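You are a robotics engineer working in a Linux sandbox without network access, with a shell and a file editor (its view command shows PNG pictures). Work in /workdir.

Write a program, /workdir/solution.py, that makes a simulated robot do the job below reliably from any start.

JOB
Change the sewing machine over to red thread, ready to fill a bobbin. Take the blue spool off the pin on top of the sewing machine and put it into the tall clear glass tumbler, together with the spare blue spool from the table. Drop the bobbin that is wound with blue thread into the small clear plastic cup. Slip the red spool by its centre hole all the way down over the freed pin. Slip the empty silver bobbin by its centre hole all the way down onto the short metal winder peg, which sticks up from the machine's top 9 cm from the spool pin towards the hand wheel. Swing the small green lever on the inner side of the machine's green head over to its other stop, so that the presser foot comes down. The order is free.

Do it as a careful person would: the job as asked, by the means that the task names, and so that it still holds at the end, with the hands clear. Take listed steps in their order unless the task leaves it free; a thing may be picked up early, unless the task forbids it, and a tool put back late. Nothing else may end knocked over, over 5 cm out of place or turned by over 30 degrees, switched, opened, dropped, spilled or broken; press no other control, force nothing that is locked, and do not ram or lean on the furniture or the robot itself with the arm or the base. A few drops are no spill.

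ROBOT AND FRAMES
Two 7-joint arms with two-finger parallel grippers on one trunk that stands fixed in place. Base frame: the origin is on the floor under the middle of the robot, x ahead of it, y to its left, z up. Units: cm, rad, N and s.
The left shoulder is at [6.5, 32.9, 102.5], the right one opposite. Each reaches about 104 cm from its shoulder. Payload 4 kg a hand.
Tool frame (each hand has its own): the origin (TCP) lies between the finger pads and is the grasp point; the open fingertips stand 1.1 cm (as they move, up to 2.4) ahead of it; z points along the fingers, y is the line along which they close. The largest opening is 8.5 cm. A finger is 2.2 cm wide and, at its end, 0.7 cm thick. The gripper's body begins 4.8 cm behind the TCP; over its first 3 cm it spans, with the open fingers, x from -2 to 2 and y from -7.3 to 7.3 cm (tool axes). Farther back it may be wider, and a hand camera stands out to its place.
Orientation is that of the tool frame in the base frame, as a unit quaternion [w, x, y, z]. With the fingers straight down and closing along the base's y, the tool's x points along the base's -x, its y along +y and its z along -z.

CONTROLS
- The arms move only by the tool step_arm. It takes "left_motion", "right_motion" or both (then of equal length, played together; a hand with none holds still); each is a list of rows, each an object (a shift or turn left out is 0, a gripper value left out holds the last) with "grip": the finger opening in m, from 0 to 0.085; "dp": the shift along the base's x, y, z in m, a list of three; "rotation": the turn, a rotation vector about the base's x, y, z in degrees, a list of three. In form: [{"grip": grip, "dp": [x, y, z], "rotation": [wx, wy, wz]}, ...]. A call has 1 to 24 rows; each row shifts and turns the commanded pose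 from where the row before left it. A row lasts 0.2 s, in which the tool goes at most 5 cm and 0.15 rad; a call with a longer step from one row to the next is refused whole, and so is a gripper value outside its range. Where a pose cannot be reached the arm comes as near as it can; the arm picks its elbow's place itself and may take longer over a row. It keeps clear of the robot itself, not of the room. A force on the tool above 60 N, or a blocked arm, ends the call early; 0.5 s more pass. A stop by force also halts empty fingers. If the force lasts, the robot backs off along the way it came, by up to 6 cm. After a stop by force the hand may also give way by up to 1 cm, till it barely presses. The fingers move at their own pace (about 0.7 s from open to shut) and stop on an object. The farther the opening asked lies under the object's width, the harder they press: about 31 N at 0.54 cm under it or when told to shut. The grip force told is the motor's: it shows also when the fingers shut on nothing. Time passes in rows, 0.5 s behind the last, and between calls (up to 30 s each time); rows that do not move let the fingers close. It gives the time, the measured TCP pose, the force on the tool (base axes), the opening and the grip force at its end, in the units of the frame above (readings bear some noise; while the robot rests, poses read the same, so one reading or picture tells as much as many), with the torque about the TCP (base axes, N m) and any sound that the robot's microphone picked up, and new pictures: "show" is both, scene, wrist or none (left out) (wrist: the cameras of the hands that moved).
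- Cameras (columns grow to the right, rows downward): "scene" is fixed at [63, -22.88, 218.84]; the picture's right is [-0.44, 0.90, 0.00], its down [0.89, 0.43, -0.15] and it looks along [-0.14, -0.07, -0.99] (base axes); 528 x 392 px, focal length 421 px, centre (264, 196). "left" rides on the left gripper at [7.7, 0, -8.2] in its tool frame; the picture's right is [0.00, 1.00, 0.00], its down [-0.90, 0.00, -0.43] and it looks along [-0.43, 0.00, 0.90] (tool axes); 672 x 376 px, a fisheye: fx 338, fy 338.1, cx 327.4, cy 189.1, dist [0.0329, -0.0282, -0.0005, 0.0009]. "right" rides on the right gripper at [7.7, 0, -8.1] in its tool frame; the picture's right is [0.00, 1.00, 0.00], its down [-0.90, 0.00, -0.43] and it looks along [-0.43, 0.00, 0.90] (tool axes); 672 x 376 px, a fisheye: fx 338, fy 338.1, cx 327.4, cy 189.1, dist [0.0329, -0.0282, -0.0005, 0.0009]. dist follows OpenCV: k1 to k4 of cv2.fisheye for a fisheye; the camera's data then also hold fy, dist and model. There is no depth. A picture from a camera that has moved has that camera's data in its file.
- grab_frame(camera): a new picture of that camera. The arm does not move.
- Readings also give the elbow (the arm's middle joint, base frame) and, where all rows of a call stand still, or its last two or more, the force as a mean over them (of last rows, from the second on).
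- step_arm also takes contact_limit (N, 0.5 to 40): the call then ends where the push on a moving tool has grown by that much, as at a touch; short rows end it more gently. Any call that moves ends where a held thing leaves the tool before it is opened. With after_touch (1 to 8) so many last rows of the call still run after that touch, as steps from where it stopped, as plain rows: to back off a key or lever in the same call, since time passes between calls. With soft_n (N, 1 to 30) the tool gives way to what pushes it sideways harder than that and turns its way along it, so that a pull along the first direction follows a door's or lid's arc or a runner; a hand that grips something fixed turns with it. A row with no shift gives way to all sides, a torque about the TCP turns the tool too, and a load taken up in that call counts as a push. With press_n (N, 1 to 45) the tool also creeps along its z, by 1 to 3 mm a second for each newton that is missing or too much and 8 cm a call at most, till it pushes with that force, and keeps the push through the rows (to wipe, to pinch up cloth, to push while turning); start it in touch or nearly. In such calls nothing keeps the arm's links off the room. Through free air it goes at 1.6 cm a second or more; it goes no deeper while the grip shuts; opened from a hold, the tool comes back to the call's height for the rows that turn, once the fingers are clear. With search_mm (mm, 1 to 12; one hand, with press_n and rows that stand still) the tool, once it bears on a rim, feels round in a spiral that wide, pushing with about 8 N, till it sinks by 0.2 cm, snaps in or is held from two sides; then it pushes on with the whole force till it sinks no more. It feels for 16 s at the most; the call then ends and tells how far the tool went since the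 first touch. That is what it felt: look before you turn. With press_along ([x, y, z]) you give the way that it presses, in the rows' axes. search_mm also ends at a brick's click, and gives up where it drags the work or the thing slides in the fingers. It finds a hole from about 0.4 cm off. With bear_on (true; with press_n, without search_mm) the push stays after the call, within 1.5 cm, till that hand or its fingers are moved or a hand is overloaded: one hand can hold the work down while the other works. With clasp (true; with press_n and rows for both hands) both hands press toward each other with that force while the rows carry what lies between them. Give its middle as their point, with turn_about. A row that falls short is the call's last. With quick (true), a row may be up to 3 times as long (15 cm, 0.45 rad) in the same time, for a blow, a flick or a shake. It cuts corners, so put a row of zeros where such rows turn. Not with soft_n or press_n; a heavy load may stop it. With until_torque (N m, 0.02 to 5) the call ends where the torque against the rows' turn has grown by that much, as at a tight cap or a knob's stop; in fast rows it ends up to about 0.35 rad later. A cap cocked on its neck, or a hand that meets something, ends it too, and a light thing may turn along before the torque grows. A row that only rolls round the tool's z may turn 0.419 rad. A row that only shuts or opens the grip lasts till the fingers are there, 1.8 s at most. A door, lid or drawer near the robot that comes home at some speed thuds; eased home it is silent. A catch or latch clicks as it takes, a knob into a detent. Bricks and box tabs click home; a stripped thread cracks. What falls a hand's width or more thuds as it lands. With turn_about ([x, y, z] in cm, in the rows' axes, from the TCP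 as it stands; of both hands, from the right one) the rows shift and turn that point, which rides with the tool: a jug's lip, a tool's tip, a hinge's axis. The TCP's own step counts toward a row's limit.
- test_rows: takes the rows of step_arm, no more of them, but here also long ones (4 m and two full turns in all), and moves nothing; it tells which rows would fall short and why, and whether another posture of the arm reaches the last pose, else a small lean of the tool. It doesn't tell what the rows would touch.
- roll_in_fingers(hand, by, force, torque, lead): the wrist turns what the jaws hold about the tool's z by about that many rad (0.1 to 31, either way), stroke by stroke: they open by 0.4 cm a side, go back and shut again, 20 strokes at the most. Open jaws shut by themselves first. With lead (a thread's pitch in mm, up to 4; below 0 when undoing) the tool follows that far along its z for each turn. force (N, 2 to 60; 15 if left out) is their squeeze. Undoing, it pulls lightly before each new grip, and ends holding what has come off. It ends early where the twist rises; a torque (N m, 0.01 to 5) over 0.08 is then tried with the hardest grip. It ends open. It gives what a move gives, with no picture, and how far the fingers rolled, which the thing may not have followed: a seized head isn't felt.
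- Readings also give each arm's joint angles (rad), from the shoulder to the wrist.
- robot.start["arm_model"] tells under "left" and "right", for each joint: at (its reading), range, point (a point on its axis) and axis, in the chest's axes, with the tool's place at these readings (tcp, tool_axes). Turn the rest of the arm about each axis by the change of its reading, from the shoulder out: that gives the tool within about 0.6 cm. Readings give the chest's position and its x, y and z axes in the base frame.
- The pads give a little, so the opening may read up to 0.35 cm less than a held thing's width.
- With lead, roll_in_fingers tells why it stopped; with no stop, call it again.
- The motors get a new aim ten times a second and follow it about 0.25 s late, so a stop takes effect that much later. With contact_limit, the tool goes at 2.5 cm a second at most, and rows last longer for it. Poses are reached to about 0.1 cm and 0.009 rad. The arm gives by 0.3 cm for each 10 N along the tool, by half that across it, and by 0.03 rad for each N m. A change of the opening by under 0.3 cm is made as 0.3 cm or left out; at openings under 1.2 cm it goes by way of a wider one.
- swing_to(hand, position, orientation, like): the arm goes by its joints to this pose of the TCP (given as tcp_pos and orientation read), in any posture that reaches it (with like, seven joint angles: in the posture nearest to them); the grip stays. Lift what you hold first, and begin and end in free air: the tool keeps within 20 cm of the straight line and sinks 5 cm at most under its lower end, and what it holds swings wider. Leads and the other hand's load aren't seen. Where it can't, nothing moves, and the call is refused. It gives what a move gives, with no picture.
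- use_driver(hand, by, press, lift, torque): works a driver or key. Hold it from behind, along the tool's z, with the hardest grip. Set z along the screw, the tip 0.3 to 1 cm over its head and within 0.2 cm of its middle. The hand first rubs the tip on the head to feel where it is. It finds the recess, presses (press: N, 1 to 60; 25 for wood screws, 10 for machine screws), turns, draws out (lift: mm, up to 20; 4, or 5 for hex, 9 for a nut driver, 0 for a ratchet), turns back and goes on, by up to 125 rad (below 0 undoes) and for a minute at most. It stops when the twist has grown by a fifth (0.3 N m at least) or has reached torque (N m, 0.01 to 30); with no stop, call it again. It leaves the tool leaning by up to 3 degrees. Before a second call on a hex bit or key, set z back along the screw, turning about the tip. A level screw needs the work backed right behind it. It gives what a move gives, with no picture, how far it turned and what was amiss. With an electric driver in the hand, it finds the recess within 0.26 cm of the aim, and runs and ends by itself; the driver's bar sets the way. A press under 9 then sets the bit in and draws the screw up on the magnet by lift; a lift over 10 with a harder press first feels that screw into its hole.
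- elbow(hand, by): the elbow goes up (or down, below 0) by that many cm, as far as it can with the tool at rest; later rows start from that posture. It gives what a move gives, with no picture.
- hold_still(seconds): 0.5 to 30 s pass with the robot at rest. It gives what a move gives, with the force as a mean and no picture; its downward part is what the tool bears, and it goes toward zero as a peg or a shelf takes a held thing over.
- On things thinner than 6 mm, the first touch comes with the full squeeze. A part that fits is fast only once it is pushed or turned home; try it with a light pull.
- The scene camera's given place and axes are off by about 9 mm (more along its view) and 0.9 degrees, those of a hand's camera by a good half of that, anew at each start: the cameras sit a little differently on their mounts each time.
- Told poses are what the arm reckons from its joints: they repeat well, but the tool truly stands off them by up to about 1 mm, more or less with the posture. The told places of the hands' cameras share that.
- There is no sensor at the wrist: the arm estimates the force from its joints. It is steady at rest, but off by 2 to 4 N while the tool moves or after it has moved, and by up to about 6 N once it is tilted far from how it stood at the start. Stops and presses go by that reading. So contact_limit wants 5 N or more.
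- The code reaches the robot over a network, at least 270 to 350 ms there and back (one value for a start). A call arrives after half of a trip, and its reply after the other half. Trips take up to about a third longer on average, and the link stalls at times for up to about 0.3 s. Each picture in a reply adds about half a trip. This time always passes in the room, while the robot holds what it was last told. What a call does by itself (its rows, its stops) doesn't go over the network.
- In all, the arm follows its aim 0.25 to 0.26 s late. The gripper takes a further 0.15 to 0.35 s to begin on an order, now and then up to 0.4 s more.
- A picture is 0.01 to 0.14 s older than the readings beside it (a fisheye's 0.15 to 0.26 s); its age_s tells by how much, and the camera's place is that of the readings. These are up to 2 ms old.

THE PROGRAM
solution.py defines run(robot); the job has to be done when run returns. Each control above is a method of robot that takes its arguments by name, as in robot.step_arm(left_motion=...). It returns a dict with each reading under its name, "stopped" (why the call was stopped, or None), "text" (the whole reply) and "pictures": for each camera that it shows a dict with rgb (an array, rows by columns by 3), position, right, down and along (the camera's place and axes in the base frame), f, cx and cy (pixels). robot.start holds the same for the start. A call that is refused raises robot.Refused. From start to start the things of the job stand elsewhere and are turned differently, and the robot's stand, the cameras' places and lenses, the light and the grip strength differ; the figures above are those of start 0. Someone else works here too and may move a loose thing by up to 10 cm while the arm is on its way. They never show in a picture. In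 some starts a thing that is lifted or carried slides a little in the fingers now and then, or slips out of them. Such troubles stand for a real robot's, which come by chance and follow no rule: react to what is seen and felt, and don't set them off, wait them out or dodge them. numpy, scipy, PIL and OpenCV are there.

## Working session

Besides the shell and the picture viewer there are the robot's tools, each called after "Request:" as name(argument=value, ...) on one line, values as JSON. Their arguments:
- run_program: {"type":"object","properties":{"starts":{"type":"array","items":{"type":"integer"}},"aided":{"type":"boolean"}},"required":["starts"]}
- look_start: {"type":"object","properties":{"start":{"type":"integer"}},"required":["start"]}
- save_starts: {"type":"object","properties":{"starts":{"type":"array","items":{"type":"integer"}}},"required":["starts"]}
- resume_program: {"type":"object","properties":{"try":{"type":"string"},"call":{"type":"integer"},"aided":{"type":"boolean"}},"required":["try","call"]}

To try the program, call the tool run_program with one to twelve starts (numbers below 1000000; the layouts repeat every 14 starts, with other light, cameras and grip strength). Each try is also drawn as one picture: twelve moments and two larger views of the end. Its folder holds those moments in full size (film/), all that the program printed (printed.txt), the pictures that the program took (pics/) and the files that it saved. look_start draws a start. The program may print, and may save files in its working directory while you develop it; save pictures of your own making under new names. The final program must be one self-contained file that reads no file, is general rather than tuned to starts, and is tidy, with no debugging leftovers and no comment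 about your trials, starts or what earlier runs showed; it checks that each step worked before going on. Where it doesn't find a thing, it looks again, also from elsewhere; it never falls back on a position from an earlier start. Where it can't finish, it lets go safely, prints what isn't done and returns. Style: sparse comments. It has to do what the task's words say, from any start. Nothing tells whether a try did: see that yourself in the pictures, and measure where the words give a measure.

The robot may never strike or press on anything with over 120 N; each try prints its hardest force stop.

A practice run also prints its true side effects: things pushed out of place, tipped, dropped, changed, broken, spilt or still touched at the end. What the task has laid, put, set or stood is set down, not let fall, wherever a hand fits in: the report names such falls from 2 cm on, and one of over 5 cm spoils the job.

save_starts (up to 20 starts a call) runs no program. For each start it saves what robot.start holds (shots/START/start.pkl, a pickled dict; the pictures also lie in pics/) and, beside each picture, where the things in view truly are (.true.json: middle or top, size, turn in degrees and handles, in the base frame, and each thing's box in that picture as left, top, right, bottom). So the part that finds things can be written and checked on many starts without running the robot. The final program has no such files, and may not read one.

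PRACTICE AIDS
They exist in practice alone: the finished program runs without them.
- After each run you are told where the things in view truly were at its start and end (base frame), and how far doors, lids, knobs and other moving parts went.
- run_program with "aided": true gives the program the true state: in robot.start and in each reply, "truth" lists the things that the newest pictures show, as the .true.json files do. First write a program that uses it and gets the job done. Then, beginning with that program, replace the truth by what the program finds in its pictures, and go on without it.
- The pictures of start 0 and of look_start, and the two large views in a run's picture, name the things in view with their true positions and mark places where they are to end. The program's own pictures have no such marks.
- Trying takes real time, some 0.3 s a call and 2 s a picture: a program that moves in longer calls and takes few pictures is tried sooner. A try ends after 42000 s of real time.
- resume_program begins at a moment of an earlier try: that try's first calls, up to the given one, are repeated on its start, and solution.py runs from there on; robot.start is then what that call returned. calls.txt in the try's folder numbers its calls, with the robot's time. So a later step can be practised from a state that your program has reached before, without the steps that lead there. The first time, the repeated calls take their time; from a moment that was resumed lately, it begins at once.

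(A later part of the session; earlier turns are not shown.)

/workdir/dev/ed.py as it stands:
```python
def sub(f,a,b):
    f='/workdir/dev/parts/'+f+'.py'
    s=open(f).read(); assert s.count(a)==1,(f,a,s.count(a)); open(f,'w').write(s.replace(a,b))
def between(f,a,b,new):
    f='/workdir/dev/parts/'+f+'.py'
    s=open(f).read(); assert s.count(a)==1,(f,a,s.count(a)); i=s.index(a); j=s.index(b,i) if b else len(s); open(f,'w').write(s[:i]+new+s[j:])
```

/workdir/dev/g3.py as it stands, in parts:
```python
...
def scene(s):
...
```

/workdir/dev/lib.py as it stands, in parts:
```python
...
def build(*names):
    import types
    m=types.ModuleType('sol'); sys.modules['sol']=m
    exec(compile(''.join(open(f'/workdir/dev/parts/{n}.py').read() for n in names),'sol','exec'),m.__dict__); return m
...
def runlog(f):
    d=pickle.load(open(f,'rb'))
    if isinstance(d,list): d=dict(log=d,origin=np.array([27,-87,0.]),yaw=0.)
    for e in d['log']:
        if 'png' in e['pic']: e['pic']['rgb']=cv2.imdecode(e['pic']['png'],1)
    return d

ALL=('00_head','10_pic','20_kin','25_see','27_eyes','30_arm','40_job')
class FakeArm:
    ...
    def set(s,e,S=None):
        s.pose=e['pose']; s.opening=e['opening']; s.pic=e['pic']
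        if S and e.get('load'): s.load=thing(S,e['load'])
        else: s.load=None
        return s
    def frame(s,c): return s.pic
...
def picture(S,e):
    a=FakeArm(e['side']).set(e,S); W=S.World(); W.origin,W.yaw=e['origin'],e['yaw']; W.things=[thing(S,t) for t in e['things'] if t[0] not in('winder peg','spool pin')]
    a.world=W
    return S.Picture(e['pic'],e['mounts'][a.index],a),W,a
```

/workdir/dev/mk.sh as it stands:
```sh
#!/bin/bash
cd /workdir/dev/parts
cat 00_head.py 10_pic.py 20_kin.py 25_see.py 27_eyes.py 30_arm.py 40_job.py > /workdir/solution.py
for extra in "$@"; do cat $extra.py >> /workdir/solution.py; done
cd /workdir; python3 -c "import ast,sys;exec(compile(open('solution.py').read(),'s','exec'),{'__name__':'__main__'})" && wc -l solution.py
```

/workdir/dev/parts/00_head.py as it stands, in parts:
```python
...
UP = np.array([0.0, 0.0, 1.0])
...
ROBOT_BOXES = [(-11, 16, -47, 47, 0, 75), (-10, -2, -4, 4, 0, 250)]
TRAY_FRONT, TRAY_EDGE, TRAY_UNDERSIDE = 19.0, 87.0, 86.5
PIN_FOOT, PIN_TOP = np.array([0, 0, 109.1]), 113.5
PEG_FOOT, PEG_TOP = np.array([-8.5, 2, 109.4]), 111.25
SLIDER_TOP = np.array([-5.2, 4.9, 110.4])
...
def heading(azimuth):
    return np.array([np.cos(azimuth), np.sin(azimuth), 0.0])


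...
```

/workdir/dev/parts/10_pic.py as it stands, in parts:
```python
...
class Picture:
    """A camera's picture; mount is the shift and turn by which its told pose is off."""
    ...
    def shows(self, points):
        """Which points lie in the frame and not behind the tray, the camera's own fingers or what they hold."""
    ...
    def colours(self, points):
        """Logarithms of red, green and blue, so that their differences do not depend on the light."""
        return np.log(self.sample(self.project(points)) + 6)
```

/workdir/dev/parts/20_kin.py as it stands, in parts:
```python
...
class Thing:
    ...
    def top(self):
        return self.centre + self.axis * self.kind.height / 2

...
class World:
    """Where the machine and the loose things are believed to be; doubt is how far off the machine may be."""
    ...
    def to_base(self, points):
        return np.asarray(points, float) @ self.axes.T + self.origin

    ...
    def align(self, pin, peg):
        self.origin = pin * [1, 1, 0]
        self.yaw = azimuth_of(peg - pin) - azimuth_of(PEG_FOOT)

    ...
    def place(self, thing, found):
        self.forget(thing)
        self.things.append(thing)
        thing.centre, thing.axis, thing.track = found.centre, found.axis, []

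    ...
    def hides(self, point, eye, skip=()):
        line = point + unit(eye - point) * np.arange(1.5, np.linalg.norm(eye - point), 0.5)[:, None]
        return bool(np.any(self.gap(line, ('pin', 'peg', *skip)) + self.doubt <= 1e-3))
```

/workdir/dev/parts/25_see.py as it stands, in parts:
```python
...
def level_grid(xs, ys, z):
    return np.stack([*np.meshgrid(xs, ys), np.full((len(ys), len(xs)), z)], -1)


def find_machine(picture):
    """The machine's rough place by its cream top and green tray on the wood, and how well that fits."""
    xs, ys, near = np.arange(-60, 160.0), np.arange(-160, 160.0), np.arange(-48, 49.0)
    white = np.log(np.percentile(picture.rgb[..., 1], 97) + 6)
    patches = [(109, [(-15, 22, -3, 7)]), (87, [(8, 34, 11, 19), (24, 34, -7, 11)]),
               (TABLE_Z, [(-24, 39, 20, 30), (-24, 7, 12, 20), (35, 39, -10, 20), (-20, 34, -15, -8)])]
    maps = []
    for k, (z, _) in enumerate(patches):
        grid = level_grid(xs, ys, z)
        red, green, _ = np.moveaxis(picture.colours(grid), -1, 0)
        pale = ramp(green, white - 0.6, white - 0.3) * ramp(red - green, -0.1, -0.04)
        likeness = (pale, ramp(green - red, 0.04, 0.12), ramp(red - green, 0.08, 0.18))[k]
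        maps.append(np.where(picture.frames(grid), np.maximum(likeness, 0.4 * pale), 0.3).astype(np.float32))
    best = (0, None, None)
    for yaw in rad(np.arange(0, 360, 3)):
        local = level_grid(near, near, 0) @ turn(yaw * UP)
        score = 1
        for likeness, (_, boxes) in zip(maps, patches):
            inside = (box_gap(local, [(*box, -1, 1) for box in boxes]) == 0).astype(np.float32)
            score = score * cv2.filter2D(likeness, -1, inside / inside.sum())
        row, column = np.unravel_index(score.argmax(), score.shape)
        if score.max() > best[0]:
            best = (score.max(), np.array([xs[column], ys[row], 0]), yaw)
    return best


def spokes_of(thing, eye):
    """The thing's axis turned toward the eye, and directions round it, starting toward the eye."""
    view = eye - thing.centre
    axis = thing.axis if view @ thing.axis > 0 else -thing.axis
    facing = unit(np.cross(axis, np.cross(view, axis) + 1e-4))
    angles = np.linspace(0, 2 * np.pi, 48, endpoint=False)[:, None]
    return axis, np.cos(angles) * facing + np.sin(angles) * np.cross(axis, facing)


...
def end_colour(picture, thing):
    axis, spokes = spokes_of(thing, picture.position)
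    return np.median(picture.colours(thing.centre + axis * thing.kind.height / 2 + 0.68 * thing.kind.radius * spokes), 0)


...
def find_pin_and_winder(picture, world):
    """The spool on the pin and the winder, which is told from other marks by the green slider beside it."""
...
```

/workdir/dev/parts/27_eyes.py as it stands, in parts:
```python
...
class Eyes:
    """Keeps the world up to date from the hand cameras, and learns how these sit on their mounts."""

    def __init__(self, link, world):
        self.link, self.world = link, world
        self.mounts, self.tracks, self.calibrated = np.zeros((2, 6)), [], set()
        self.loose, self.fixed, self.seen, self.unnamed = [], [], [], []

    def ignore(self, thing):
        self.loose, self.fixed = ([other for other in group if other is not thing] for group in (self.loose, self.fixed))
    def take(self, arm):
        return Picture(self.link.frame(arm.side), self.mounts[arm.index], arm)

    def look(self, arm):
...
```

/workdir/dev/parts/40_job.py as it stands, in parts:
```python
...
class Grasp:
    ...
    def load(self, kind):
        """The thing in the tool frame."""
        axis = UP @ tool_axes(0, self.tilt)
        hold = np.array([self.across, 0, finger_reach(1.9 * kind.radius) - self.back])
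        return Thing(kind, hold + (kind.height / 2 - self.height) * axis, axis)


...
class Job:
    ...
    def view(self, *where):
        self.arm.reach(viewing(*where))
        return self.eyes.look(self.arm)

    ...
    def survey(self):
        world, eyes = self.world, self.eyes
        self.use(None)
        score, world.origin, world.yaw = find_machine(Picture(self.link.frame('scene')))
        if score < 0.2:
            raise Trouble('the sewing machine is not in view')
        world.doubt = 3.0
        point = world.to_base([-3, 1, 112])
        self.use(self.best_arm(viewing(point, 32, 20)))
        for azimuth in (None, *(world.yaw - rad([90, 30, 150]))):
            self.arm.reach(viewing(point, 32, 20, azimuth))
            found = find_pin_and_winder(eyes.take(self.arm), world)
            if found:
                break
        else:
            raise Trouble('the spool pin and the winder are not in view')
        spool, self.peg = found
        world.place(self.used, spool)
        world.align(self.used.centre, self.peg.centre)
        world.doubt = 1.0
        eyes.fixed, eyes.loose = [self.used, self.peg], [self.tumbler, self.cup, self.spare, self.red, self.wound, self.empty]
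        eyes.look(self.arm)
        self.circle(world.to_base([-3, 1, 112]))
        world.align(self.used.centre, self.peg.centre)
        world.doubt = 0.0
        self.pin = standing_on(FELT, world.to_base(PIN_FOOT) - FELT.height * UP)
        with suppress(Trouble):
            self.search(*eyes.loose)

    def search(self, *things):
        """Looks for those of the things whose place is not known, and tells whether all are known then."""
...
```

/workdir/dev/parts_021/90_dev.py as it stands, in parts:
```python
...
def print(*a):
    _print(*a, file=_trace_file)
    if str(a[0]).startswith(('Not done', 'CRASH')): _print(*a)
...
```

```bash
cd /workdir/dev; cat > e2.py <<'E'
from lib import *
S=build(*ALL)
import re
for f in sorted(glob.glob('../runs/*/log.pkl'),key=lambda f:(int(re.search(r'start(\d+)',f)[1]),f)):
    try: L=runlog(f)['log']
    except Exception as e: continue
    out={}
    for e in L:
        if 'mounts' not in e or e['side']=='scene' or e.get('pose') is None or 'things' not in e: continue
        P,W,a=picture(S,e)
        for name,pts in (('top',S.level_grid(np.arange(4,13.),np.arange(0,4.1),109)),('wood',S.level_grid(np.arange(-20,38.,2),np.arange(22,36.,2),80)),('tray',S.level_grid(np.arange(10,32.),np.arange(13,18.),87.5))):
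            pts=W.to_base(pts.reshape(-1,3)); ok=P.shows(pts)
            if ok.mean()>0.5 and (name!='top' or P.position[2]>118):
                c=np.median(P.colours(pts[ok]),0); out.setdefault((e['side'],name),[]).append([c[0]-c[1],c[2]-c[1],c[1]])
    for side in ('left','right'):
        s=''
        for name in ('top','wood','tray'):
            if (side,name) in out:
                v=np.array(out[side,name]); s+=f" {name} n{len(v):2d} {np.median(v,0)} ±{v.std(0)[:2]}"
        if s: print(f[8:19].ljust(12),side[0],s)
E
python3 e2.py
```

```text
016_start0/  r  top n15 [ 0.06 -0.1   5.48] ±[0.01 0.  ] wood n22 [ 0.31 -0.3   4.65] ±[0.03 0.02] tray n28 [-0.17 -0.09  5.15] ±[0.02 0.  ]
017_start0/  r  top n19 [ 0.06 -0.1   5.49] ±[0.02 0.  ] wood n14 [ 0.28 -0.26  4.76] ±[0.03 0.04] tray n21 [-0.16 -0.08  5.21] ±[0.02 0.  ]
016_start1/  r  top n21 [ 0.08 -0.13  5.31] ±[0. 0.] wood n28 [ 0.31 -0.31  4.46] ±[0.02 0.02] tray n34 [-0.16 -0.11  5.02] ±[0.01 0.01]
017_start1/  r  top n18 [ 0.07 -0.13  5.33] ±[0. 0.] wood n18 [ 0.31 -0.31  4.52] ±[0.01 0.02] tray n28 [-0.16 -0.11  5.02] ±[0.01 0.01]
018_start1/  r  top n18 [ 0.07 -0.13  5.32] ±[0. 0.] wood n17 [ 0.3  -0.29  4.51] ±[0.02 0.02] tray n33 [-0.16 -0.11  5.02] ±[0.01 0.  ]
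016_start2/  r  top n10 [ 0.02 -0.1   5.39] ±[0.   0.01] wood n24 [ 0.26 -0.29  4.47] ±[0.02 0.03] tray n16 [-0.2  -0.09  5.05] ±[0.05 0.  ]
016_start3/  r  top n12 [ 0.06 -0.09  5.27] ±[0.   0.02] wood n24 [ 0.29 -0.27  4.4 ] ±[0.03 0.03] tray n20 [-0.19 -0.09  4.97] ±[0.07 0.01]
017_start4/  r  top n12 [ 0.06 -0.12  5.42] ±[0.   0.01] wood n13 [ 0.31 -0.31  4.55] ±[0.02 0.04] tray n24 [-0.17 -0.11  5.  ] ±[0.06 0.01]
017_start5/  r  top n18 [ 0.04 -0.12  5.32] ±[0. 0.] wood n14 [ 0.26 -0.27  4.49] ±[0.02 0.02] tray n25 [-0.21 -0.11  4.98] ±[0.06 0.  ]
017_start6/  l  top n 9 [ 0.06 -0.11  5.35] ±[0.   0.02] wood n17 [ 0.3  -0.29  4.49] ±[0.01 0.01] tray n15 [-0.18 -0.09  5.06] ±[0.01 0.  ]
017_start7/  l  top n 9 [ 0.01 -0.06  5.2 ] ±[0.   0.01] wood n58 [ 0.24 -0.24  4.28] ±[0.02 0.03] tray n68 [-0.25 -0.05  4.83] ±[0.03 0.01]
018_start7/  l  top n11 [ 0.01 -0.06  5.2 ] ±[0.   0.01] wood n25 [ 0.22 -0.22  4.32] ±[0.02 0.02] tray n29 [-0.25 -0.05  4.76] ±[0.05 0.01]
018_start8/  r  top n13 [ 0.06 -0.12  5.32] ±[0.   0.02] wood n53 [ 0.3  -0.3   4.48] ±[0.02 0.02] tray n74 [-0.19 -0.1   5.04] ±[0.01 0.01]
018_start9/  r  top n18 [ 0.07 -0.11  5.33] ±[0. 0.] wood n21 [ 0.3  -0.27  4.4 ] ±[0.03 0.03] tray n27 [-0.17 -0.1   5.01] ±[0.07 0.  ]
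018_start10  l  top n 4 [ 0.06 -0.12  5.4 ] ±[0.02 0.01] wood n13 [ 0.31 -0.29  4.57] ±[0.01 0.01] tray n 8 [-0.17 -0.12  4.93] ±[0.01 0.02]
018_start10  r  top n13 [ 0.05 -0.1   5.38] ±[0. 0.] wood n28 [ 0.28 -0.25  4.49] ±[0.02 0.02] tray n23 [-0.19 -0.09  5.01] ±[0.06 0.01]
018_start11  l  top n 9 [ 0.   -0.1   5.56] ±[0.   0.02] wood n18 [ 0.27 -0.31  4.73] ±[0.01 0.01] tray n13 [-0.21 -0.1   5.3 ] ±[0. 0.]
018_start11  r  top n 6 [ 0.05 -0.11  5.49] ±[0.01 0.01] wood n 8 [ 0.3  -0.29  4.66] ±[0.02 0.02] tray n 8 [-0.15 -0.11  5.15] ±[0.05 0.01]
018_start12  r  top n24 [-0.   -0.06  5.43] ±[0. 0.] wood n52 [ 0.25 -0.24  4.55] ±[0.02 0.02] tray n67 [-0.23 -0.05  5.07] ±[0.04 0.  ]
018_start13  l  wood n 3 [ 0.31 -0.32  4.48] ±[0. 0.] tray n11 [-0.17 -0.12  5.07] ±[0.01 0.01]
018_start13  r  top n20 [ 0.05 -0.12  5.36] ±[0. 0.] wood n23 [ 0.28 -0.29  4.45] ±[0.02 0.02] tray n30 [-0.2  -0.11  5.01] ±[0.01 0.  ]
019_start14  r  top n 5 [ 0.06 -0.11  5.04] ±[0.01 0.03] wood n14 [ 0.31 -0.3   4.52] ±[0.02 0.02] tray n13 [-0.19 -0.1   5.05] ±[0.01 0.  ]
020_start14  l  wood n 2 [ 0.36 -0.35  4.63] ±[0.01 0.  ] tray n 2 [-0.12 -0.14  5.07] ±[0.   0.01]
021_start15  r  top n11 [ 0.   -0.1   5.56] ±[0.03 0.05] wood n21 [ 0.34 -0.34  4.73] ±[0.03 0.03] tray n20 [-0.13 -0.12  5.29] ±[0.01 0.  ]
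020_start16  r  wood n 4 [ 0.31 -0.3   4.36] ±[0.   0.01] tray n 4 [-0.18 -0.11  4.86] ±[0. 0.]
019_start17  r  top n 4 [ 0.14 -0.12  5.11] ±[0.04 0.02] wood n12 [ 0.34 -0.29  4.47] ±[0.02 0.03] tray n11 [-0.13 -0.08  5.01] ±[0.01 0.01]
021_start18  r  top n10 [ 0.03 -0.15  5.47] ±[0. 0.] wood n18 [ 0.27 -0.34  4.59] ±[0.02 0.03] tray n27 [-0.2  -0.15  5.04] ±[0.06 0.01]
019_start20  l  top n 3 [ 0.06 -0.16  5.38] ±[0. 0.] wood n10 [ 0.31 -0.34  4.57] ±[0.01 0.02] tray n10 [-0.17 -0.15  5.08] ±[0.03 0.01]
021_start20  l  top n 8 [ 0.06 -0.16  5.31] ±[0.01 0.02] wood n12 [ 0.31 -0.34  4.49] ±[0.02 0.02] tray n14 [-0.18 -0.15  5.05] ±[0.01 0.01]
020_start22  r  wood n 7 [ 0.3  -0.3   4.45] ±[0.01 0.01] tray n 2 [-0.2  -0.1   4.96] ±[0.01 0.01]
019_start23  r  top n 5 [ 0.08 -0.14  5.3 ] ±[0.   0.01] wood n13 [ 0.31 -0.33  4.56] ±[0.03 0.04] tray n12 [-0.17 -0.11  5.07] ±[0.01 0.01]
021_start24  l  top n 3 [ 0.07 -0.15  5.45] ±[0.01 0.01] wood n23 [ 0.36 -0.38  4.58] ±[0.02 0.02] tray n19 [-0.12 -0.16  5.17] ±[0. 0.]
021_start24  r  top n17 [ 0.05 -0.14  5.44] ±[0.01 0.01] wood n32 [ 0.29 -0.31  4.56] ±[0.06 0.05] tray n37 [-0.17 -0.13  5.1 ] ±[0.06 0.01]
021_start26  r  top n10 [ 0.1  -0.16  5.33] ±[0. 0.] wood n28 [ 0.34 -0.33  4.41] ±[0.02 0.03] tray n28 [-0.15 -0.16  4.95] ±[0.06 0.01]
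021_start27  l  top n 3 [ 0.04 -0.12  5.32] ±[0. 0.] wood n14 [ 0.29 -0.3   4.44] ±[0.01 0.02] tray n24 [-0.19 -0.1   5.03] ±[0.   0.01]
021_start27  r  top n17 [ 0.07 -0.12  5.4 ] ±[0. 0.] wood n28 [ 0.29 -0.3   4.59] ±[0.06 0.05] tray n34 [-0.18 -0.11  5.11] ±[0.07 0.  ]
022_start28  r  top n15 [ 0.05 -0.15  5.26] ±[0. 0.] wood n13 [ 0.3  -0.35  4.42] ±[0.03 0.04] tray n15 [-0.2  -0.14  4.96] ±[0. 0.]
023_start28  r  top n16 [ 0.05 -0.15  5.26] ±[0. 0.] wood n13 [ 0.3  -0.35  4.39] ±[0.03 0.03] tray n15 [-0.2  -0.14  4.96] ±[0. 0.]
025_start29  r  top n22 [ 0.03 -0.09  5.26] ±[0. 0.] wood n31 [ 0.26 -0.28  4.34] ±[0.02 0.03] tray n34 [-0.22 -0.08  4.95] ±[0.01 0.  ]
024_start31  r  top n12 [ 0.07 -0.14  5.33] ±[0.01 0.01] wood n24 [ 0.29 -0.29  4.5 ] ±[0.03 0.03] tray n31 [-0.17 -0.12  5.02] ±[0.06 0.01]
025_start32  r  top n21 [ 0.01 -0.09  5.55] ±[0.02 0.03] wood n54 [ 0.33 -0.31  4.68] ±[0.06 0.04] tray n59 [-0.15 -0.1   5.22] ±[0.05 0.01]
025_start34  l  top n14 [ 0.04 -0.09  5.23] ±[0.   0.01] wood n56 [ 0.27 -0.27  4.35] ±[0.04 0.03] tray n60 [-0.22 -0.08  4.92] ±[0. 0.]
025_start38  l  top n 1 [ 0.03 -0.12  5.48] ±[0. 0.] tray n 7 [-0.21 -0.12  5.13] ±[0.01 0.01]
025_start38  r  top n16 [ 0.04 -0.13  5.32] ±[0. 0.] wood n25 [ 0.25 -0.27  4.47] ±[0.02 0.02] tray n30 [-0.21 -0.12  5.02] ±[0.06 0.  ]
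026_start40  r  top n13 [ 0.07 -0.16  5.29] ±[0. 0.] wood n18 [ 0.31 -0.33  4.35] ±[0.02 0.03] tray n20 [-0.18 -0.15  4.9 ] ±[0.07 0.01]
026_start41  l  top n 1 [ 0.09 -0.08  5.41] ±[0. 0.] wood n 4 [ 0.33 -0.26  4.44] ±[0.02 0.  ] tray n14 [-0.16 -0.06  5.04] ±[0. 0.]
026_start41  r  top n17 [ 0.04 -0.07  5.31] ±[0. 0.] wood n13 [ 0.27 -0.22  4.44] ±[0.02 0.03] tray n23 [-0.21 -0.05  4.99] ±[0.06 0.  ]
026_start42  r  top n12 [ 0.16 -0.18  5.31] ±[0. 0.] wood n 9 [ 0.37 -0.32  4.58] ±[0.02 0.02] tray n 9 [-0.07 -0.17  4.99] ±[0. 0.]
026_start43  r  top n18 [ 0.   -0.1   5.56] ±[0.01 0.04] wood n18 [ 0.31 -0.3   4.78] ±[0.02 0.03] tray n35 [-0.15 -0.11  5.32] ±[0.04 0.02]
026_start44  r  top n14 [ 0.12 -0.15  5.19] ±[0.01 0.02] wood n32 [ 0.35 -0.34  4.31] ±[0.02 0.03] tray n23 [-0.13 -0.14  4.92] ±[0.07 0.  ]
026_start45  r  top n12 [ 0.07 -0.11  5.25] ±[0.   0.01] wood n24 [ 0.3  -0.29  4.36] ±[0.02 0.03] tray n17 [-0.18 -0.11  4.92] ±[0.08 0.01]
026_start46  r  top n13 [ 0.06 -0.05  5.49] ±[0.02 0.02] wood n13 [ 0.29 -0.23  4.61] ±[0.02 0.03] tray n23 [-0.19 -0.04  5.06] ±[0.05 0.01]
026_start47  r  top n18 [ 0.04 -0.14  5.33] ±[0. 0.] wood n13 [ 0.26 -0.29  4.51] ±[0.02 0.03] tray n23 [-0.21 -0.14  4.99] ±[0.06 0.  ]
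```

Request:
save_starts(starts=[42,100,101,102,103,104,105,106,107,108,109,110,111,112,113,114,115,116,117,118])

```text
shots/42: start.pkl, pics/000_scene.true.json, pics/000_right.true.json, pics/000_left.true.json
shots/100: start.pkl, pics/000_scene.true.json, pics/000_right.true.json, pics/000_left.true.json
shots/101: start.pkl, pics/000_scene.true.json, pics/000_right.true.json, pics/000_left.true.json
shots/102: start.pkl, pics/000_scene.true.json, pics/000_right.true.json, pics/000_left.true.json
shots/103: start.pkl, pics/000_scene.true.json, pics/000_right.true.json, pics/000_left.true.json
shots/104: start.pkl, pics/000_scene.true.json, pics/000_right.true.json, pics/000_left.true.json
shots/105: start.pkl, pics/000_scene.true.json, pics/000_right.true.json, pics/000_left.true.json
shots/106: start.pkl, pics/000_scene.true.json, pics/000_right.true.json, pics/000_left.true.json
shots/107: start.pkl, pics/000_scene.true.json, pics/000_right.true.json, pics/000_left.true.json
shots/108: start.pkl, pics/000_scene.true.json, pics/000_right.true.json, pics/000_left.true.json
shots/109: start.pkl, pics/000_scene.true.json, pics/000_right.true.json, pics/000_left.true.json
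shots/110: start.pkl, pics/000_scene.true.json, pics/000_right.true.json, pics/000_left.true.json
shots/111: start.pkl, pics/000_scene.true.json, pics/000_right.true.json, pics/000_left.true.json
shots/112: start.pkl, pics/000_scene.true.json, pics/000_right.true.json, pics/000_left.true.json
shots/113: start.pkl, pics/000_scene.true.json, pics/000_right.true.json, pics/000_left.true.json
shots/114: start.pkl, pics/000_scene.true.json, pics/000_right.true.json, pics/000_left.true.json
shots/115: start.pkl, pics/000_scene.true.json, pics/000_right.true.json, pics/000_left.true.json
shots/116: start.pkl, pics/000_scene.true.json, pics/000_right.true.json, pics/000_left.true.json
shots/117: start.pkl, pics/000_scene.true.json, pics/000_right.true.json, pics/000_left.true.json
shots/118: start.pkl, pics/000_scene.true.json, pics/000_right.true.json, pics/000_left.true.json
```

Request:
save_starts(starts=[119,120,121,122,123,124,125,126,127,128,129,130,131,132,133,134,135,136,137,138])

```text
shots/119: start.pkl, pics/000_scene.true.json, pics/000_right.true.json, pics/000_left.true.json
shots/120: start.pkl, pics/000_scene.true.json, pics/000_right.true.json, pics/000_left.true.json
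shots/121: start.pkl, pics/000_scene.true.json, pics/000_right.true.json, pics/000_left.true.json
shots/122: start.pkl, pics/000_scene.true.json, pics/000_right.true.json, pics/000_left.true.json
shots/123: start.pkl, pics/000_scene.true.json, pics/000_right.true.json, pics/000_left.true.json
shots/124: start.pkl, pics/000_scene.true.json, pics/000_right.true.json, pics/000_left.true.json
shots/125: start.pkl, pics/000_scene.true.json, pics/000_right.true.json, pics/000_left.true.json
shots/126: start.pkl, pics/000_scene.true.json, pics/000_right.true.json, pics/000_left.true.json
shots/127: start.pkl, pics/000_scene.true.json, pics/000_right.true.json, pics/000_left.true.json
shots/128: start.pkl, pics/000_scene.true.json, pics/000_right.true.json, pics/000_left.true.json
shots/129: start.pkl, pics/000_scene.true.json, pics/000_right.true.json, pics/000_left.true.json
shots/130: start.pkl, pics/000_scene.true.json, pics/000_right.true.json, pics/000_left.true.json
shots/131: start.pkl, pics/000_scene.true.json, pics/000_right.true.json, pics/000_left.true.json
shots/132: start.pkl, pics/000_scene.true.json, pics/000_right.true.json, pics/000_left.true.json
shots/133: start.pkl, pics/000_scene.true.json, pics/000_right.true.json, pics/000_left.true.json
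shots/134: start.pkl, pics/000_scene.true.json, pics/000_right.true.json, pics/000_left.true.json
shots/135: start.pkl, pics/000_scene.true.json, pics/000_right.true.json, pics/000_left.true.json
shots/136: start.pkl, pics/000_scene.true.json, pics/000_right.true.json, pics/000_left.true.json
shots/137: start.pkl, pics/000_scene.true.json, pics/000_right.true.json, pics/000_left.true.json
shots/138: start.pkl, pics/000_scene.true.json, pics/000_right.true.json, pics/000_left.true.json
```

```bash
cd /workdir; ls shots/0 shots/0/pics; python3 -c "
import json;d=json.load(open([f for f in __import__('glob').glob('shots/0/**/*scene.true.json',recursive=True)][0]));print(str(d)[:1500])"; df -h /workdir | tail -1
```

```text
shots/0:
pics
start.pkl

shots/0/pics:
000_left.json
000_left.png
000_left.true.json
000_right.json
000_right.png
000_right.true.json
000_scene.json
000_scene.png
000_scene.true.json
{'time_s': 0.0, 'things': [{'name': 'thread spool', 'centre': [52.0, -52.0, 111.5], 'size': [3.1, 2.7, 5.0], 'yaw': 90.0, 'tilt': 0, 'foot_top_z': [109.0, 114.0], 'box': [167, 164, 183, 180]}, {'name': 'tumbler', 'centre': [88.9, -18.0, 84.6], 'size': [8.0, 7.8, 9.2], 'yaw': 84.0, 'tilt': 0, 'foot_top_z': [80.0, 89.2], 'box': [222, 332, 249, 364]}, {'name': 'thread spool', 'centre': [78.2, -22.9, 82.5], 'size': [3.1, 2.7, 5.0], 'yaw': -9.0, 'tilt': 0, 'foot_top_z': [80.0, 85.0], 'box': [232, 300, 243, 312]}, {'name': 'bobbin', 'centre': [85.1, -26.9, 80.6], 'size': [2.1, 1.8, 1.2], 'yaw': -78.0, 'tilt': 0, 'foot_top_z': [80.0, 81.1], 'box': [214, 317, 221, 324]}, {'name': 'dosing cup', 'centre': [93.6, -37.4, 82.6], 'size': [6.0, 5.8, 5.2], 'yaw': -104.0, 'tilt': 0, 'foot_top_z': [80.0, 85.2], 'box': [162, 322, 184, 343]}, {'name': 'thread spool', 'centre': [46.3, -19.3, 82.5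], 'size': [3.1, 2.7, 5.0], 'yaw': 103.0, 'tilt': 0, 'foot_top_z': [80.0, 85.0], 'box': [286, 213, 296, 225]}, {'name': 'spool pin', 'top': [52.0, -52.0, 109.1], 'size': [3.2, 3.2], 'yaw': 180.0}, {'name': 'bobbin', 'centre': [57.9, -20.8, 80.6], 'size': [2.1, 1.8, 1.2], 'yaw': 95.0, 'tilt': 0, 'foot_top_z': [80.0, 81.1], 'box': [268, 247, 275, 253]}, {'name': 'bobbin winder', 'top': [43.5, -50.0, 109.4], 'size': [2.2, 2.2], 'yaw': 180.0}, {'name': 'presser foot lever', 'centre': [64.7, -44.1, 97.7], 'handles': [[64.5, -41.7, 98.6]], 'moves': 'turns', 'axis': [1.0, 0.0, 0.0], 'pivot': [65.0, -46.0, 97.0],
/dev/vda        252G  4.0G   78G   5% /
```

```bash
cd /workdir/dev; cat > e3.py <<'E'
from lib import *
import json,re
S=build(*ALL)
rows=[]
for d in sorted(glob.glob('../shots/*'),key=lambda d:int(d.split('/')[-1])):
    st=pickle.load(open(d+'/start.pkl','rb')); T=json.load(open(d+'/pics/000_scene.true.json'))['things']
    g={t['name']:t for t in T}
    if 'spool pin' not in g or 'bobbin winder' not in g: print(d,'no truth'); continue
    W=S.World(); W.align(np.array(g['spool pin']['top']),np.array(g['bobbin winder']['top']))
    P=S.Picture(st['pictures']['scene'])
    score,o,y=S.find_machine(P)
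    c=lambda xs,ys,z: np.median(P.colours(W.to_base(S.level_grid(xs,ys,z))).reshape(-1,3),0)
    tray=c(np.arange(27,32.),np.arange(0,17.),87.5); top=c(np.arange(4,13.),np.arange(0,4.),109)
    rows.append([int(d.split('/')[-1]),score,np.linalg.norm(o-W.origin),np.degrees((y-W.yaw+np.pi)%(2*np.pi)-np.pi),tray[0]-tray[1],tray[2]-tray[1],top[0]-top[1],top[1]])
R=np.array(rows); print(R[np.argsort(R[:,1])][:14]); print(np.percentile(R,[0,5,50,95,100],axis=0)); print(len(R))
E
time python3 e3.py
```

```text
../shots/12 no truth
../shots/15 no truth
../shots/103 no truth
../shots/104 no truth
../shots/109 no truth
../shots/110 no truth
[[125.     0.33   4.3   -6.11  -0.07  -0.18   0.18   5.19]
 [105.     0.48   1.35  -2.76  -0.12  -0.13   0.04   5.52]
 [ 35.     0.5    4.1   -2.76  -0.16  -0.1    0.05   5.36]
 [ 42.     0.55   1.    -3.    -0.1   -0.18   0.14   5.39]
 [ 27.     0.55   2.82  -3.11  -0.11  -0.14   0.13   5.39]
 [  5.     0.55   1.62 -15.11  -0.17  -0.14   0.08   5.21]
 [  7.     0.56   2.33   0.24  -0.15  -0.09   0.04   5.24]
 [119.     0.56   1.49  -2.76   0.01  -0.13  -0.01   5.46]
 [ 36.     0.57   1.41  -6.    -0.17  -0.13   0.08   5.17]
 [134.     0.58   2.    -9.    -0.2   -0.1    0.05   5.39]
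 [  8.     0.59   1.    -9.    -0.22  -0.09   0.03   5.33]
 [126.     0.59   5.    -3.    -0.11  -0.13   0.11   5.41]
 [106.     0.6    5.    -3.    -0.12  -0.13   0.1    5.37]
 [ 33.     0.6    4.36  -6.11  -0.2   -0.08   0.05   5.16]]
[[  0.     0.33   0.   -15.11  -0.24  -0.18  -0.02   5.01]
 [  3.65   0.55   0.33  -6.11  -0.22  -0.17  -0.     5.18]
 [ 38.5    0.68   2.    -3.    -0.17  -0.12   0.06   5.37]
 [134.35   0.75   4.21   3.    -0.11  -0.05   0.12   5.53]
 [138.     0.81   5.     3.     0.01  -0.04   0.18   5.56]]
74
real	1m22.131s
user	1m20.296s
sys	0m0.567s
```

```bash
cd /workdir/dev; cat > e4.py <<'E'
from lib import *
import json,re
S=build(*ALL)
def bright(P):
    px=P.rgb.reshape(-1,3); px=px[px.max(1)<250]
    px=px[px[:,1]>np.percentile(px[:,1],96)]
    c=np.log(px+6); return np.median(c-c[:,1:2],0)
rows=[]
for d in sorted(glob.glob('../shots/*'),key=lambda d:int(d.split('/')[-1])):
    st=pickle.load(open(d+'/start.pkl','rb')); T=json.load(open(d+'/pics/000_scene.true.json'))['things']
    g={t['name']:t for t in T}
    if 'spool pin' not in g or 'bobbin winder' not in g: continue
    W=S.World(); W.align(np.array(g['spool pin']['top']),np.array(g['bobbin winder']['top']))
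    P=S.Picture(st['pictures']['scene'])
    c=lambda xs,ys,z: np.median(P.colours(W.to_base(S.level_grid(xs,ys,z))).reshape(-1,3),0)
    tray=c(np.arange(27,32.),np.arange(0,17.),87.5); b=bright(P)
    rows.append([int(d.split('/')[-1]),tray[0]-tray[1],tray[2]-tray[1],b[0],b[2],tray[0]-tray[1]-b[0],tray[2]-tray[1]-b[2],tray[1]])
R=np.array(rows); print(np.percentile(R,[0,5,25,50,75,95,100],axis=0)); print(R[np.argsort(R[:,5])][[0,1,2,-4,-3,-2,-1]])
# hand cameras: first pictures
for f in sorted(glob.glob('../runs/02[1-6]*/log.pkl')):
    L=runlog(f)['log']; done={}
    for e in L:
        if e['side']=='scene': continue
        P,W,a=picture(S,e)
        if len(done.setdefault(e['side'],[]))>=4: continue
        pts=W.to_base(np.vstack([S.level_grid(np.arange(27,32.,2),np.arange(-3,17.,3),87.5).reshape(-1,3),S.level_grid(np.arange(11,26.,2),np.arange(14,17.,2),87.5).reshape(-1,3)]))
        pts=np.array([p for p in pts[P.shows(pts)] if not W.hides(p,P.position)])
        c=P.colours(pts) if len(pts) else np.zeros((1,3))
        done[e['side']].append(f"{len(pts):2d} {np.median(c[:,0]-c[:,1]):5.2f} b{bright(P)[0]:5.2f}")
    for s,v in done.items(): print(f[8:19],s[0],' | '.join(v))
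E
time python3 e4.py
```

```text
[[  0.    -0.24  -0.18  -0.04  -0.18  -0.26  -0.13   4.64]
 [  3.65  -0.22  -0.17  -0.01  -0.14  -0.25  -0.07   4.83]
 [ 20.25  -0.19  -0.13   0.03  -0.12  -0.24  -0.05   4.92]
 [ 38.5   -0.17  -0.12   0.05  -0.09  -0.22  -0.02   5.  ]
 [119.75  -0.14  -0.1    0.08  -0.05  -0.21  -0.     5.09]
 [134.35  -0.11  -0.05   0.11  -0.01  -0.17   0.01   5.23]
 [138.     0.01  -0.04   0.17   0.     0.05   0.02   5.28]]
[[135.    -0.22  -0.04   0.04  -0.06  -0.26   0.01   4.89]
 [111.    -0.2   -0.12   0.06  -0.12  -0.25   0.     4.88]
 [ 34.    -0.24  -0.06   0.01  -0.04  -0.25  -0.01   4.88]
 [ 21.    -0.17  -0.07   0.    -0.07  -0.17  -0.     5.25]
 [115.    -0.14  -0.13   0.02  -0.05  -0.16  -0.08   5.09]
 [ 11.    -0.12  -0.13  -0.01  -0.13  -0.11  -0.     5.25]
 [119.     0.01  -0.13  -0.04   0.     0.05  -0.13   5.08]]
021_start15 r 23 -0.13 b-0.03 | 25 -0.13 b 0.08 | 18 -0.13 b-0.01 |  3 -0.12 b-0.01
021_start18 r 23 -0.19 b 0.01 | 23 -0.20 b 0.02 | 23 -0.20 b 0.02 |  5 -0.20 b 0.02
021_start20 l 19 -0.17 b 0.05 | 18 -0.18 b 0.06 | 15 -0.19 b 0.07 |  9 -0.15 b 0.06
021_start24 r 22 -0.16 b 0.05 | 22 -0.17 b 0.05 | 22 -0.17 b 0.03 | 22 -0.17 b 0.04
021_start24 l  1 -0.12 b 0.09 |  0  0.00 b 0.09 |  8 -0.12 b 0.11 | 28 -0.12 b 0.11
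021_start26 r 23 -0.14 b 0.09 | 24 -0.14 b 0.08 | 23 -0.15 b 0.09 |  5 -0.13 b 0.09
021_start27 r 24 -0.17 b 0.05 | 25 -0.18 b 0.06 | 22 -0.18 b 0.06 | 15 -0.19 b 0.06
021_start27 l 37 -0.20 b 0.04 | 22 -0.19 b 0.05 | 33 -0.20 b 0.04 | 34 -0.20 b 0.04
022_start28 r 23 -0.19 b 0.04 | 24 -0.20 b 0.04 | 22 -0.20 b 0.04 | 16 -0.20 b 0.04
023_start28 r 23 -0.19 b 0.04 | 24 -0.20 b 0.04 | 22 -0.20 b 0.04 | 16 -0.20 b 0.04
024_start31 r 23  0.00 b 0.06 | 22 -0.16 b 0.06 | 22 -0.17 b 0.05 | 22 -0.17 b 0.05
025_start29 r 23 -0.22 b 0.02 | 23 -0.22 b 0.03 | 22 -0.22 b 0.03 | 15 -0.22 b 0.03
025_start32 r 23 -0.14 b-0.03 | 23 -0.14 b-0.03 | 23 -0.14 b 0.07 |  5 -0.14 b 0.07
025_start34 l 22 -0.21 b 0.03 | 25 -0.22 b 0.04 | 15 -0.22 b 0.04 |  9 -0.21 b 0.03
025_start38 r 23 -0.20 b 0.03 | 23 -0.21 b 0.04 | 22 -0.20 b 0.03 | 14 -0.21 b 0.04
025_start38 l 25 -0.21 b-0.20 | 37 -0.21 b-0.01 | 22 -0.22 b-0.17 | 23 -0.21 b-0.01
026_start40 r 24 -0.16 b 0.04 | 24 -0.17 b 0.06 | 23 -0.17 b 0.06 |  5 -0.18 b 0.07
026_start41 r 23 -0.21 b 0.04 | 23 -0.21 b 0.04 | 22 -0.21 b 0.04 | 14 -0.21 b 0.04
026_start41 l 37 -0.16 b 0.09 | 25 -0.16 b 0.09 | 35 -0.16 b 0.09 | 36 -0.16 b 0.09
026_start42 r 23 -0.06 b 0.12 | 14 -0.07 b 0.16 | 22 -0.07 b 0.15 | 24 -0.07 b 0.14
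026_start43 r 22 -0.15 b-0.03 | 23 -0.15 b-0.03 | 22 -0.14 b-0.03 | 22 -0.15 b 0.07
026_start44 r 16 -0.13 b 0.11 | 22 -0.13 b 0.12 | 13 -0.13 b 0.12 |  4 -0.11 b 0.11
026_start45 r 16 -0.18 b 0.06 | 14 -0.18 b 0.06 | 12 -0.18 b 0.06 |  6 -0.16 b 0.06
026_start46 r 23 -0.17 b 0.06 | 25 -0.18 b 0.06 | 23 -0.18 b 0.06 |  6 -0.16 b 0.06
026_start47 r 22 -0.20 b 0.02 | 23 -0.21 b 0.04 | 22 -0.20 b 0.03 | 22 -0.21 b 0.03
real	0m10.372s
user	0m9.604s
sys	0m0.697s
```

```bash
cd /workdir/dev; cp -r parts parts_026; cat > p1.py <<'E'
from ed import *
sub('00_head',"TRAY_FRONT, TRAY_EDGE, TRAY_UNDERSIDE = 19.0, 87.0, 86.5\n","TRAY_FRONT, TRAY_EDGE, TRAY_UNDERSIDE = 19.0, 87.0, 86.5\nTRAY_HUE = np.array([-0.19, 0, -0.11])\n")
sub('25_see','def find_machine(picture):\n    """The machine\'s rough place by its cream top and green tray on the wood, and how well that fits."""',
 'def find_machine(picture, redness):\n    """How well a cream top and a green tray on wood fit under this colour cast, and their rough place."""')
sub('25_see',"np.moveaxis(picture.colours(grid), -1, 0)\n        pale","np.moveaxis(picture.colours(grid) - [redness, 0, 0], -1, 0)\n        pale")
sub('25_see',"def spokes_of(thing, eye):",'''def tray_hues(picture, world):
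    """The colours, relative to their green, of points on the tray that are in view."""
    grid = level_grid(np.arange(11, 32, 2.0), np.arange(-3, 17, 3.0), TRAY_EDGE).reshape(-1, 3)
    points = world.to_base(grid[(grid[:, 0] > 26) | (grid[:, 1] > 13)] + 0.5 * UP)
    return [colour - colour[1] for point, colour, shown in zip(points, picture.colours(points), picture.shows(points))
            if shown and not world.hides(point, picture.position)]


def colour_cast(hues):
    """By how much a camera's colours are off; the redder half of the samples may have missed the tray."""
    if len(hues) < 8:
        return np.zeros(3)
    greener = sorted(hues, key=lambda hue: hue[0])[:len(hues) // 2]
    return np.clip(np.median(greener, 0) - TRAY_HUE, -0.15, 0.15)


def spokes_of(thing, eye):''')
sub('27_eyes',"self.mounts, self.tracks, self.calibrated = np.zeros((2, 6)), [], set()","self.mounts, self.hues, self.tracks, self.calibrated = np.zeros((2, 6)), ([], []), [], set()")
sub('27_eyes',"        return Picture(self.link.frame(arm.side), self.mounts[arm.index], arm)\n",'''        picture, hues = Picture(self.link.frame(arm.side), self.mounts[arm.index], arm), self.hues[arm.index]
        hues += tray_hues(picture, self.world)
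        picture.rgb /= np.exp(colour_cast(hues))
        return picture
''')
sub('27_eyes',"and learns how these sit on their mounts.","and learns their mounts and colour casts.")
sub('40_job',"        score, world.origin, world.yaw = find_machine(Picture(self.link.frame('scene')))\n",'''        scene = Picture(self.link.frame('scene'))
        score, world.origin, world.yaw = max((find_machine(scene, cast) for cast in (-0.07, 0, 0.07)), key=lambda fit: fit[0])
''')
E
python3 p1.py; cat > e5.py <<'E'
from lib import *
S=build(*ALL)
for f in sorted(glob.glob('../runs/02[1-6]*/log.pkl')):
    L=runlog(f)['log']; H={}; out={}
    for k,e in enumerate(L):
        if e['side']=='scene': continue
        P,W,a=picture(S,e); h=H.setdefault(e['side'],[]); h+=S.tray_hues(P,W); c=S.colour_cast(h); out.setdefault(e['side'],[]).append(c[[0,2]])
        if k==1:
            P.rgb/=np.exp(c); r=S.find_pin_and_winder(P,W)
            if r:
                g=S.World(); g.align(r[0].centre,r[1].top); sl=P.colours(g.to_base(S.SLIDER_TOP+0.3*np.array([S.heading(a) for a in S.AZIMUTHS]))); fc=S.end_colour(P,r[0])
                first=f'slider {np.percentile(sl[:,1]-sl[:,0],40):.2f} face {fc[0]-fc[1]:.2f}'
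            else: first='NONE'
    for s,v in out.items(): print(f[8:19],s[0],v[0],v[min(3,len(v)-1)],v[-1],first)
E
python3 e5.py; sed -i 's/score,o,y=S.find_machine(P)/score,o,y=max((S.find_machine(P,c) for c in (-0.07,0,0.07)),key=lambda f:f[0])/' e3.py; time python3 e3.py
```

```text
021_start15 r [ 0.05 -0.01] [ 0.05 -0.01] [ 0.05 -0.01] slider 0.14 face -0.05
021_start18 r [-0.01 -0.03] [-0.01 -0.03] [-0.02 -0.04] slider 0.16 face 0.03
021_start20 l [ 0.02 -0.03] [ 0.   -0.04] [ 0.   -0.05] slider 0.17 face 0.03
021_start24 r [ 0.02 -0.02] [ 0.02 -0.03] [ 0.   -0.03] slider 0.16 face 0.00
021_start24 l [0. 0.] [ 0.07 -0.05] [ 0.06 -0.05] slider 0.16 face 0.00
021_start26 r [ 0.05 -0.04] [ 0.04 -0.05] [ 0.04 -0.05] slider 0.15 face 0.04
021_start27 r [0.01 0.  ] [ 0.   -0.01] [ 0.   -0.01] slider 0.17 face 0.03
021_start27 l [-0.02 -0.01] [-0.02 -0.01] [-0.01  0.  ] slider 0.17 face 0.03
022_start28 r [-0.01 -0.03] [-0.01 -0.03] [-0.02 -0.03] slider 0.15 face 0.05
023_start28 r [-0.01 -0.02] [-0.01 -0.03] [-0.02 -0.03] slider 0.14 face 0.05
024_start31 r [ 0.14 -0.  ] [ 0.02 -0.01] [ 0.01 -0.02] slider 0.27 face -0.08
025_start29 r [-0.03  0.03] [-0.03  0.03] [-0.04  0.03] slider 0.11 face 0.06
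025_start32 r [0.04 0.01] [0.04 0.01] [0.04 0.01] slider 0.16 face -0.04
025_start34 l [-0.03  0.04] [-0.03  0.03] [-0.04  0.03] slider 0.17 face 0.07
025_start38 r [-0.01 -0.01] [-0.02 -0.01] [-0.02 -0.01] slider 0.19 face 0.06
025_start38 l [-0.03 -0.  ] [-0.04 -0.  ] [-0.04 -0.  ] slider 0.19 face 0.06
026_start40 r [ 0.02 -0.03] [ 0.01 -0.04] [ 0.01 -0.05] slider 0.16 face 0.04
026_start41 r [-0.02  0.05] [-0.03  0.06] [-0.03  0.05] slider 0.16 face 0.06
026_start41 l [0.02 0.04] [0.02 0.04] [0.02 0.04] slider 0.16 face 0.06
026_start42 r [ 0.12 -0.06] [ 0.12 -0.06] [ 0.12 -0.06] slider 0.16 face 0.02
026_start43 r [ 0.04 -0.01] [ 0.04 -0.01] [ 0.03 -0.01] slider 0.16 face -0.04
026_start44 r [ 0.05 -0.04] [ 0.05 -0.04] [ 0.05 -0.03] slider 0.14 face 0.07
026_start45 r [-0.    0.01] [-0.    0.01] [-0.  0.] slider 0.16 face 0.07
026_start46 r [0.02 0.07] [0.01 0.07] [-0.    0.07] slider 0.12 face -0.02
026_start47 r [-0.01 -0.02] [-0.02 -0.03] [-0.03 -0.03] slider 0.15 face 0.05
../shots/12 no truth
../shots/15 no truth
../shots/103 no truth
../shots/104 no truth
../shots/109 no truth
../shots/110 no truth
[[105.     0.48   1.35  -2.76  -0.12  -0.13   0.04   5.52]
 [ 35.     0.5    4.1   -2.76  -0.16  -0.1    0.05   5.36]
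 [  5.     0.55   1.62 -15.11  -0.17  -0.14   0.08   5.21]
 [  7.     0.56   2.33   0.24  -0.15  -0.09   0.04   5.24]
 [119.     0.56   1.49  -2.76   0.01  -0.13  -0.01   5.46]
 [ 36.     0.57   1.41  -6.    -0.17  -0.13   0.08   5.17]
 [  8.     0.59   1.    -9.    -0.22  -0.09   0.03   5.33]
 [120.     0.6    2.    -3.    -0.17  -0.07   0.04   5.37]
 [134.     0.6    2.    -9.    -0.2   -0.1    0.05   5.39]
 [106.     0.61   5.    -3.    -0.12  -0.13   0.1    5.37]
 [ 19.     0.61   0.78  -6.11  -0.19  -0.1    0.07   5.01]
 [118.     0.62   1.     3.    -0.12  -0.11   0.07   5.44]
 [ 33.     0.62   4.36  -6.11  -0.2   -0.08   0.05   5.16]
 [ 11.     0.63   0.51  -0.11  -0.12  -0.13   0.     5.56]]
[[  0.     0.48   0.   -15.11  -0.24  -0.18  -0.02   5.01]
 [  3.65   0.56   0.33  -6.11  -0.22  -0.17  -0.     5.18]
 [ 38.5    0.68   1.86  -3.    -0.17  -0.12   0.06   5.37]
 [134.35   0.75   4.11   3.    -0.11  -0.05   0.12   5.53]
 [138.     0.81   5.     3.     0.01  -0.04   0.18   5.56]]
74
real	4m7.382s
user	4m3.640s
sys	0m0.908s
```

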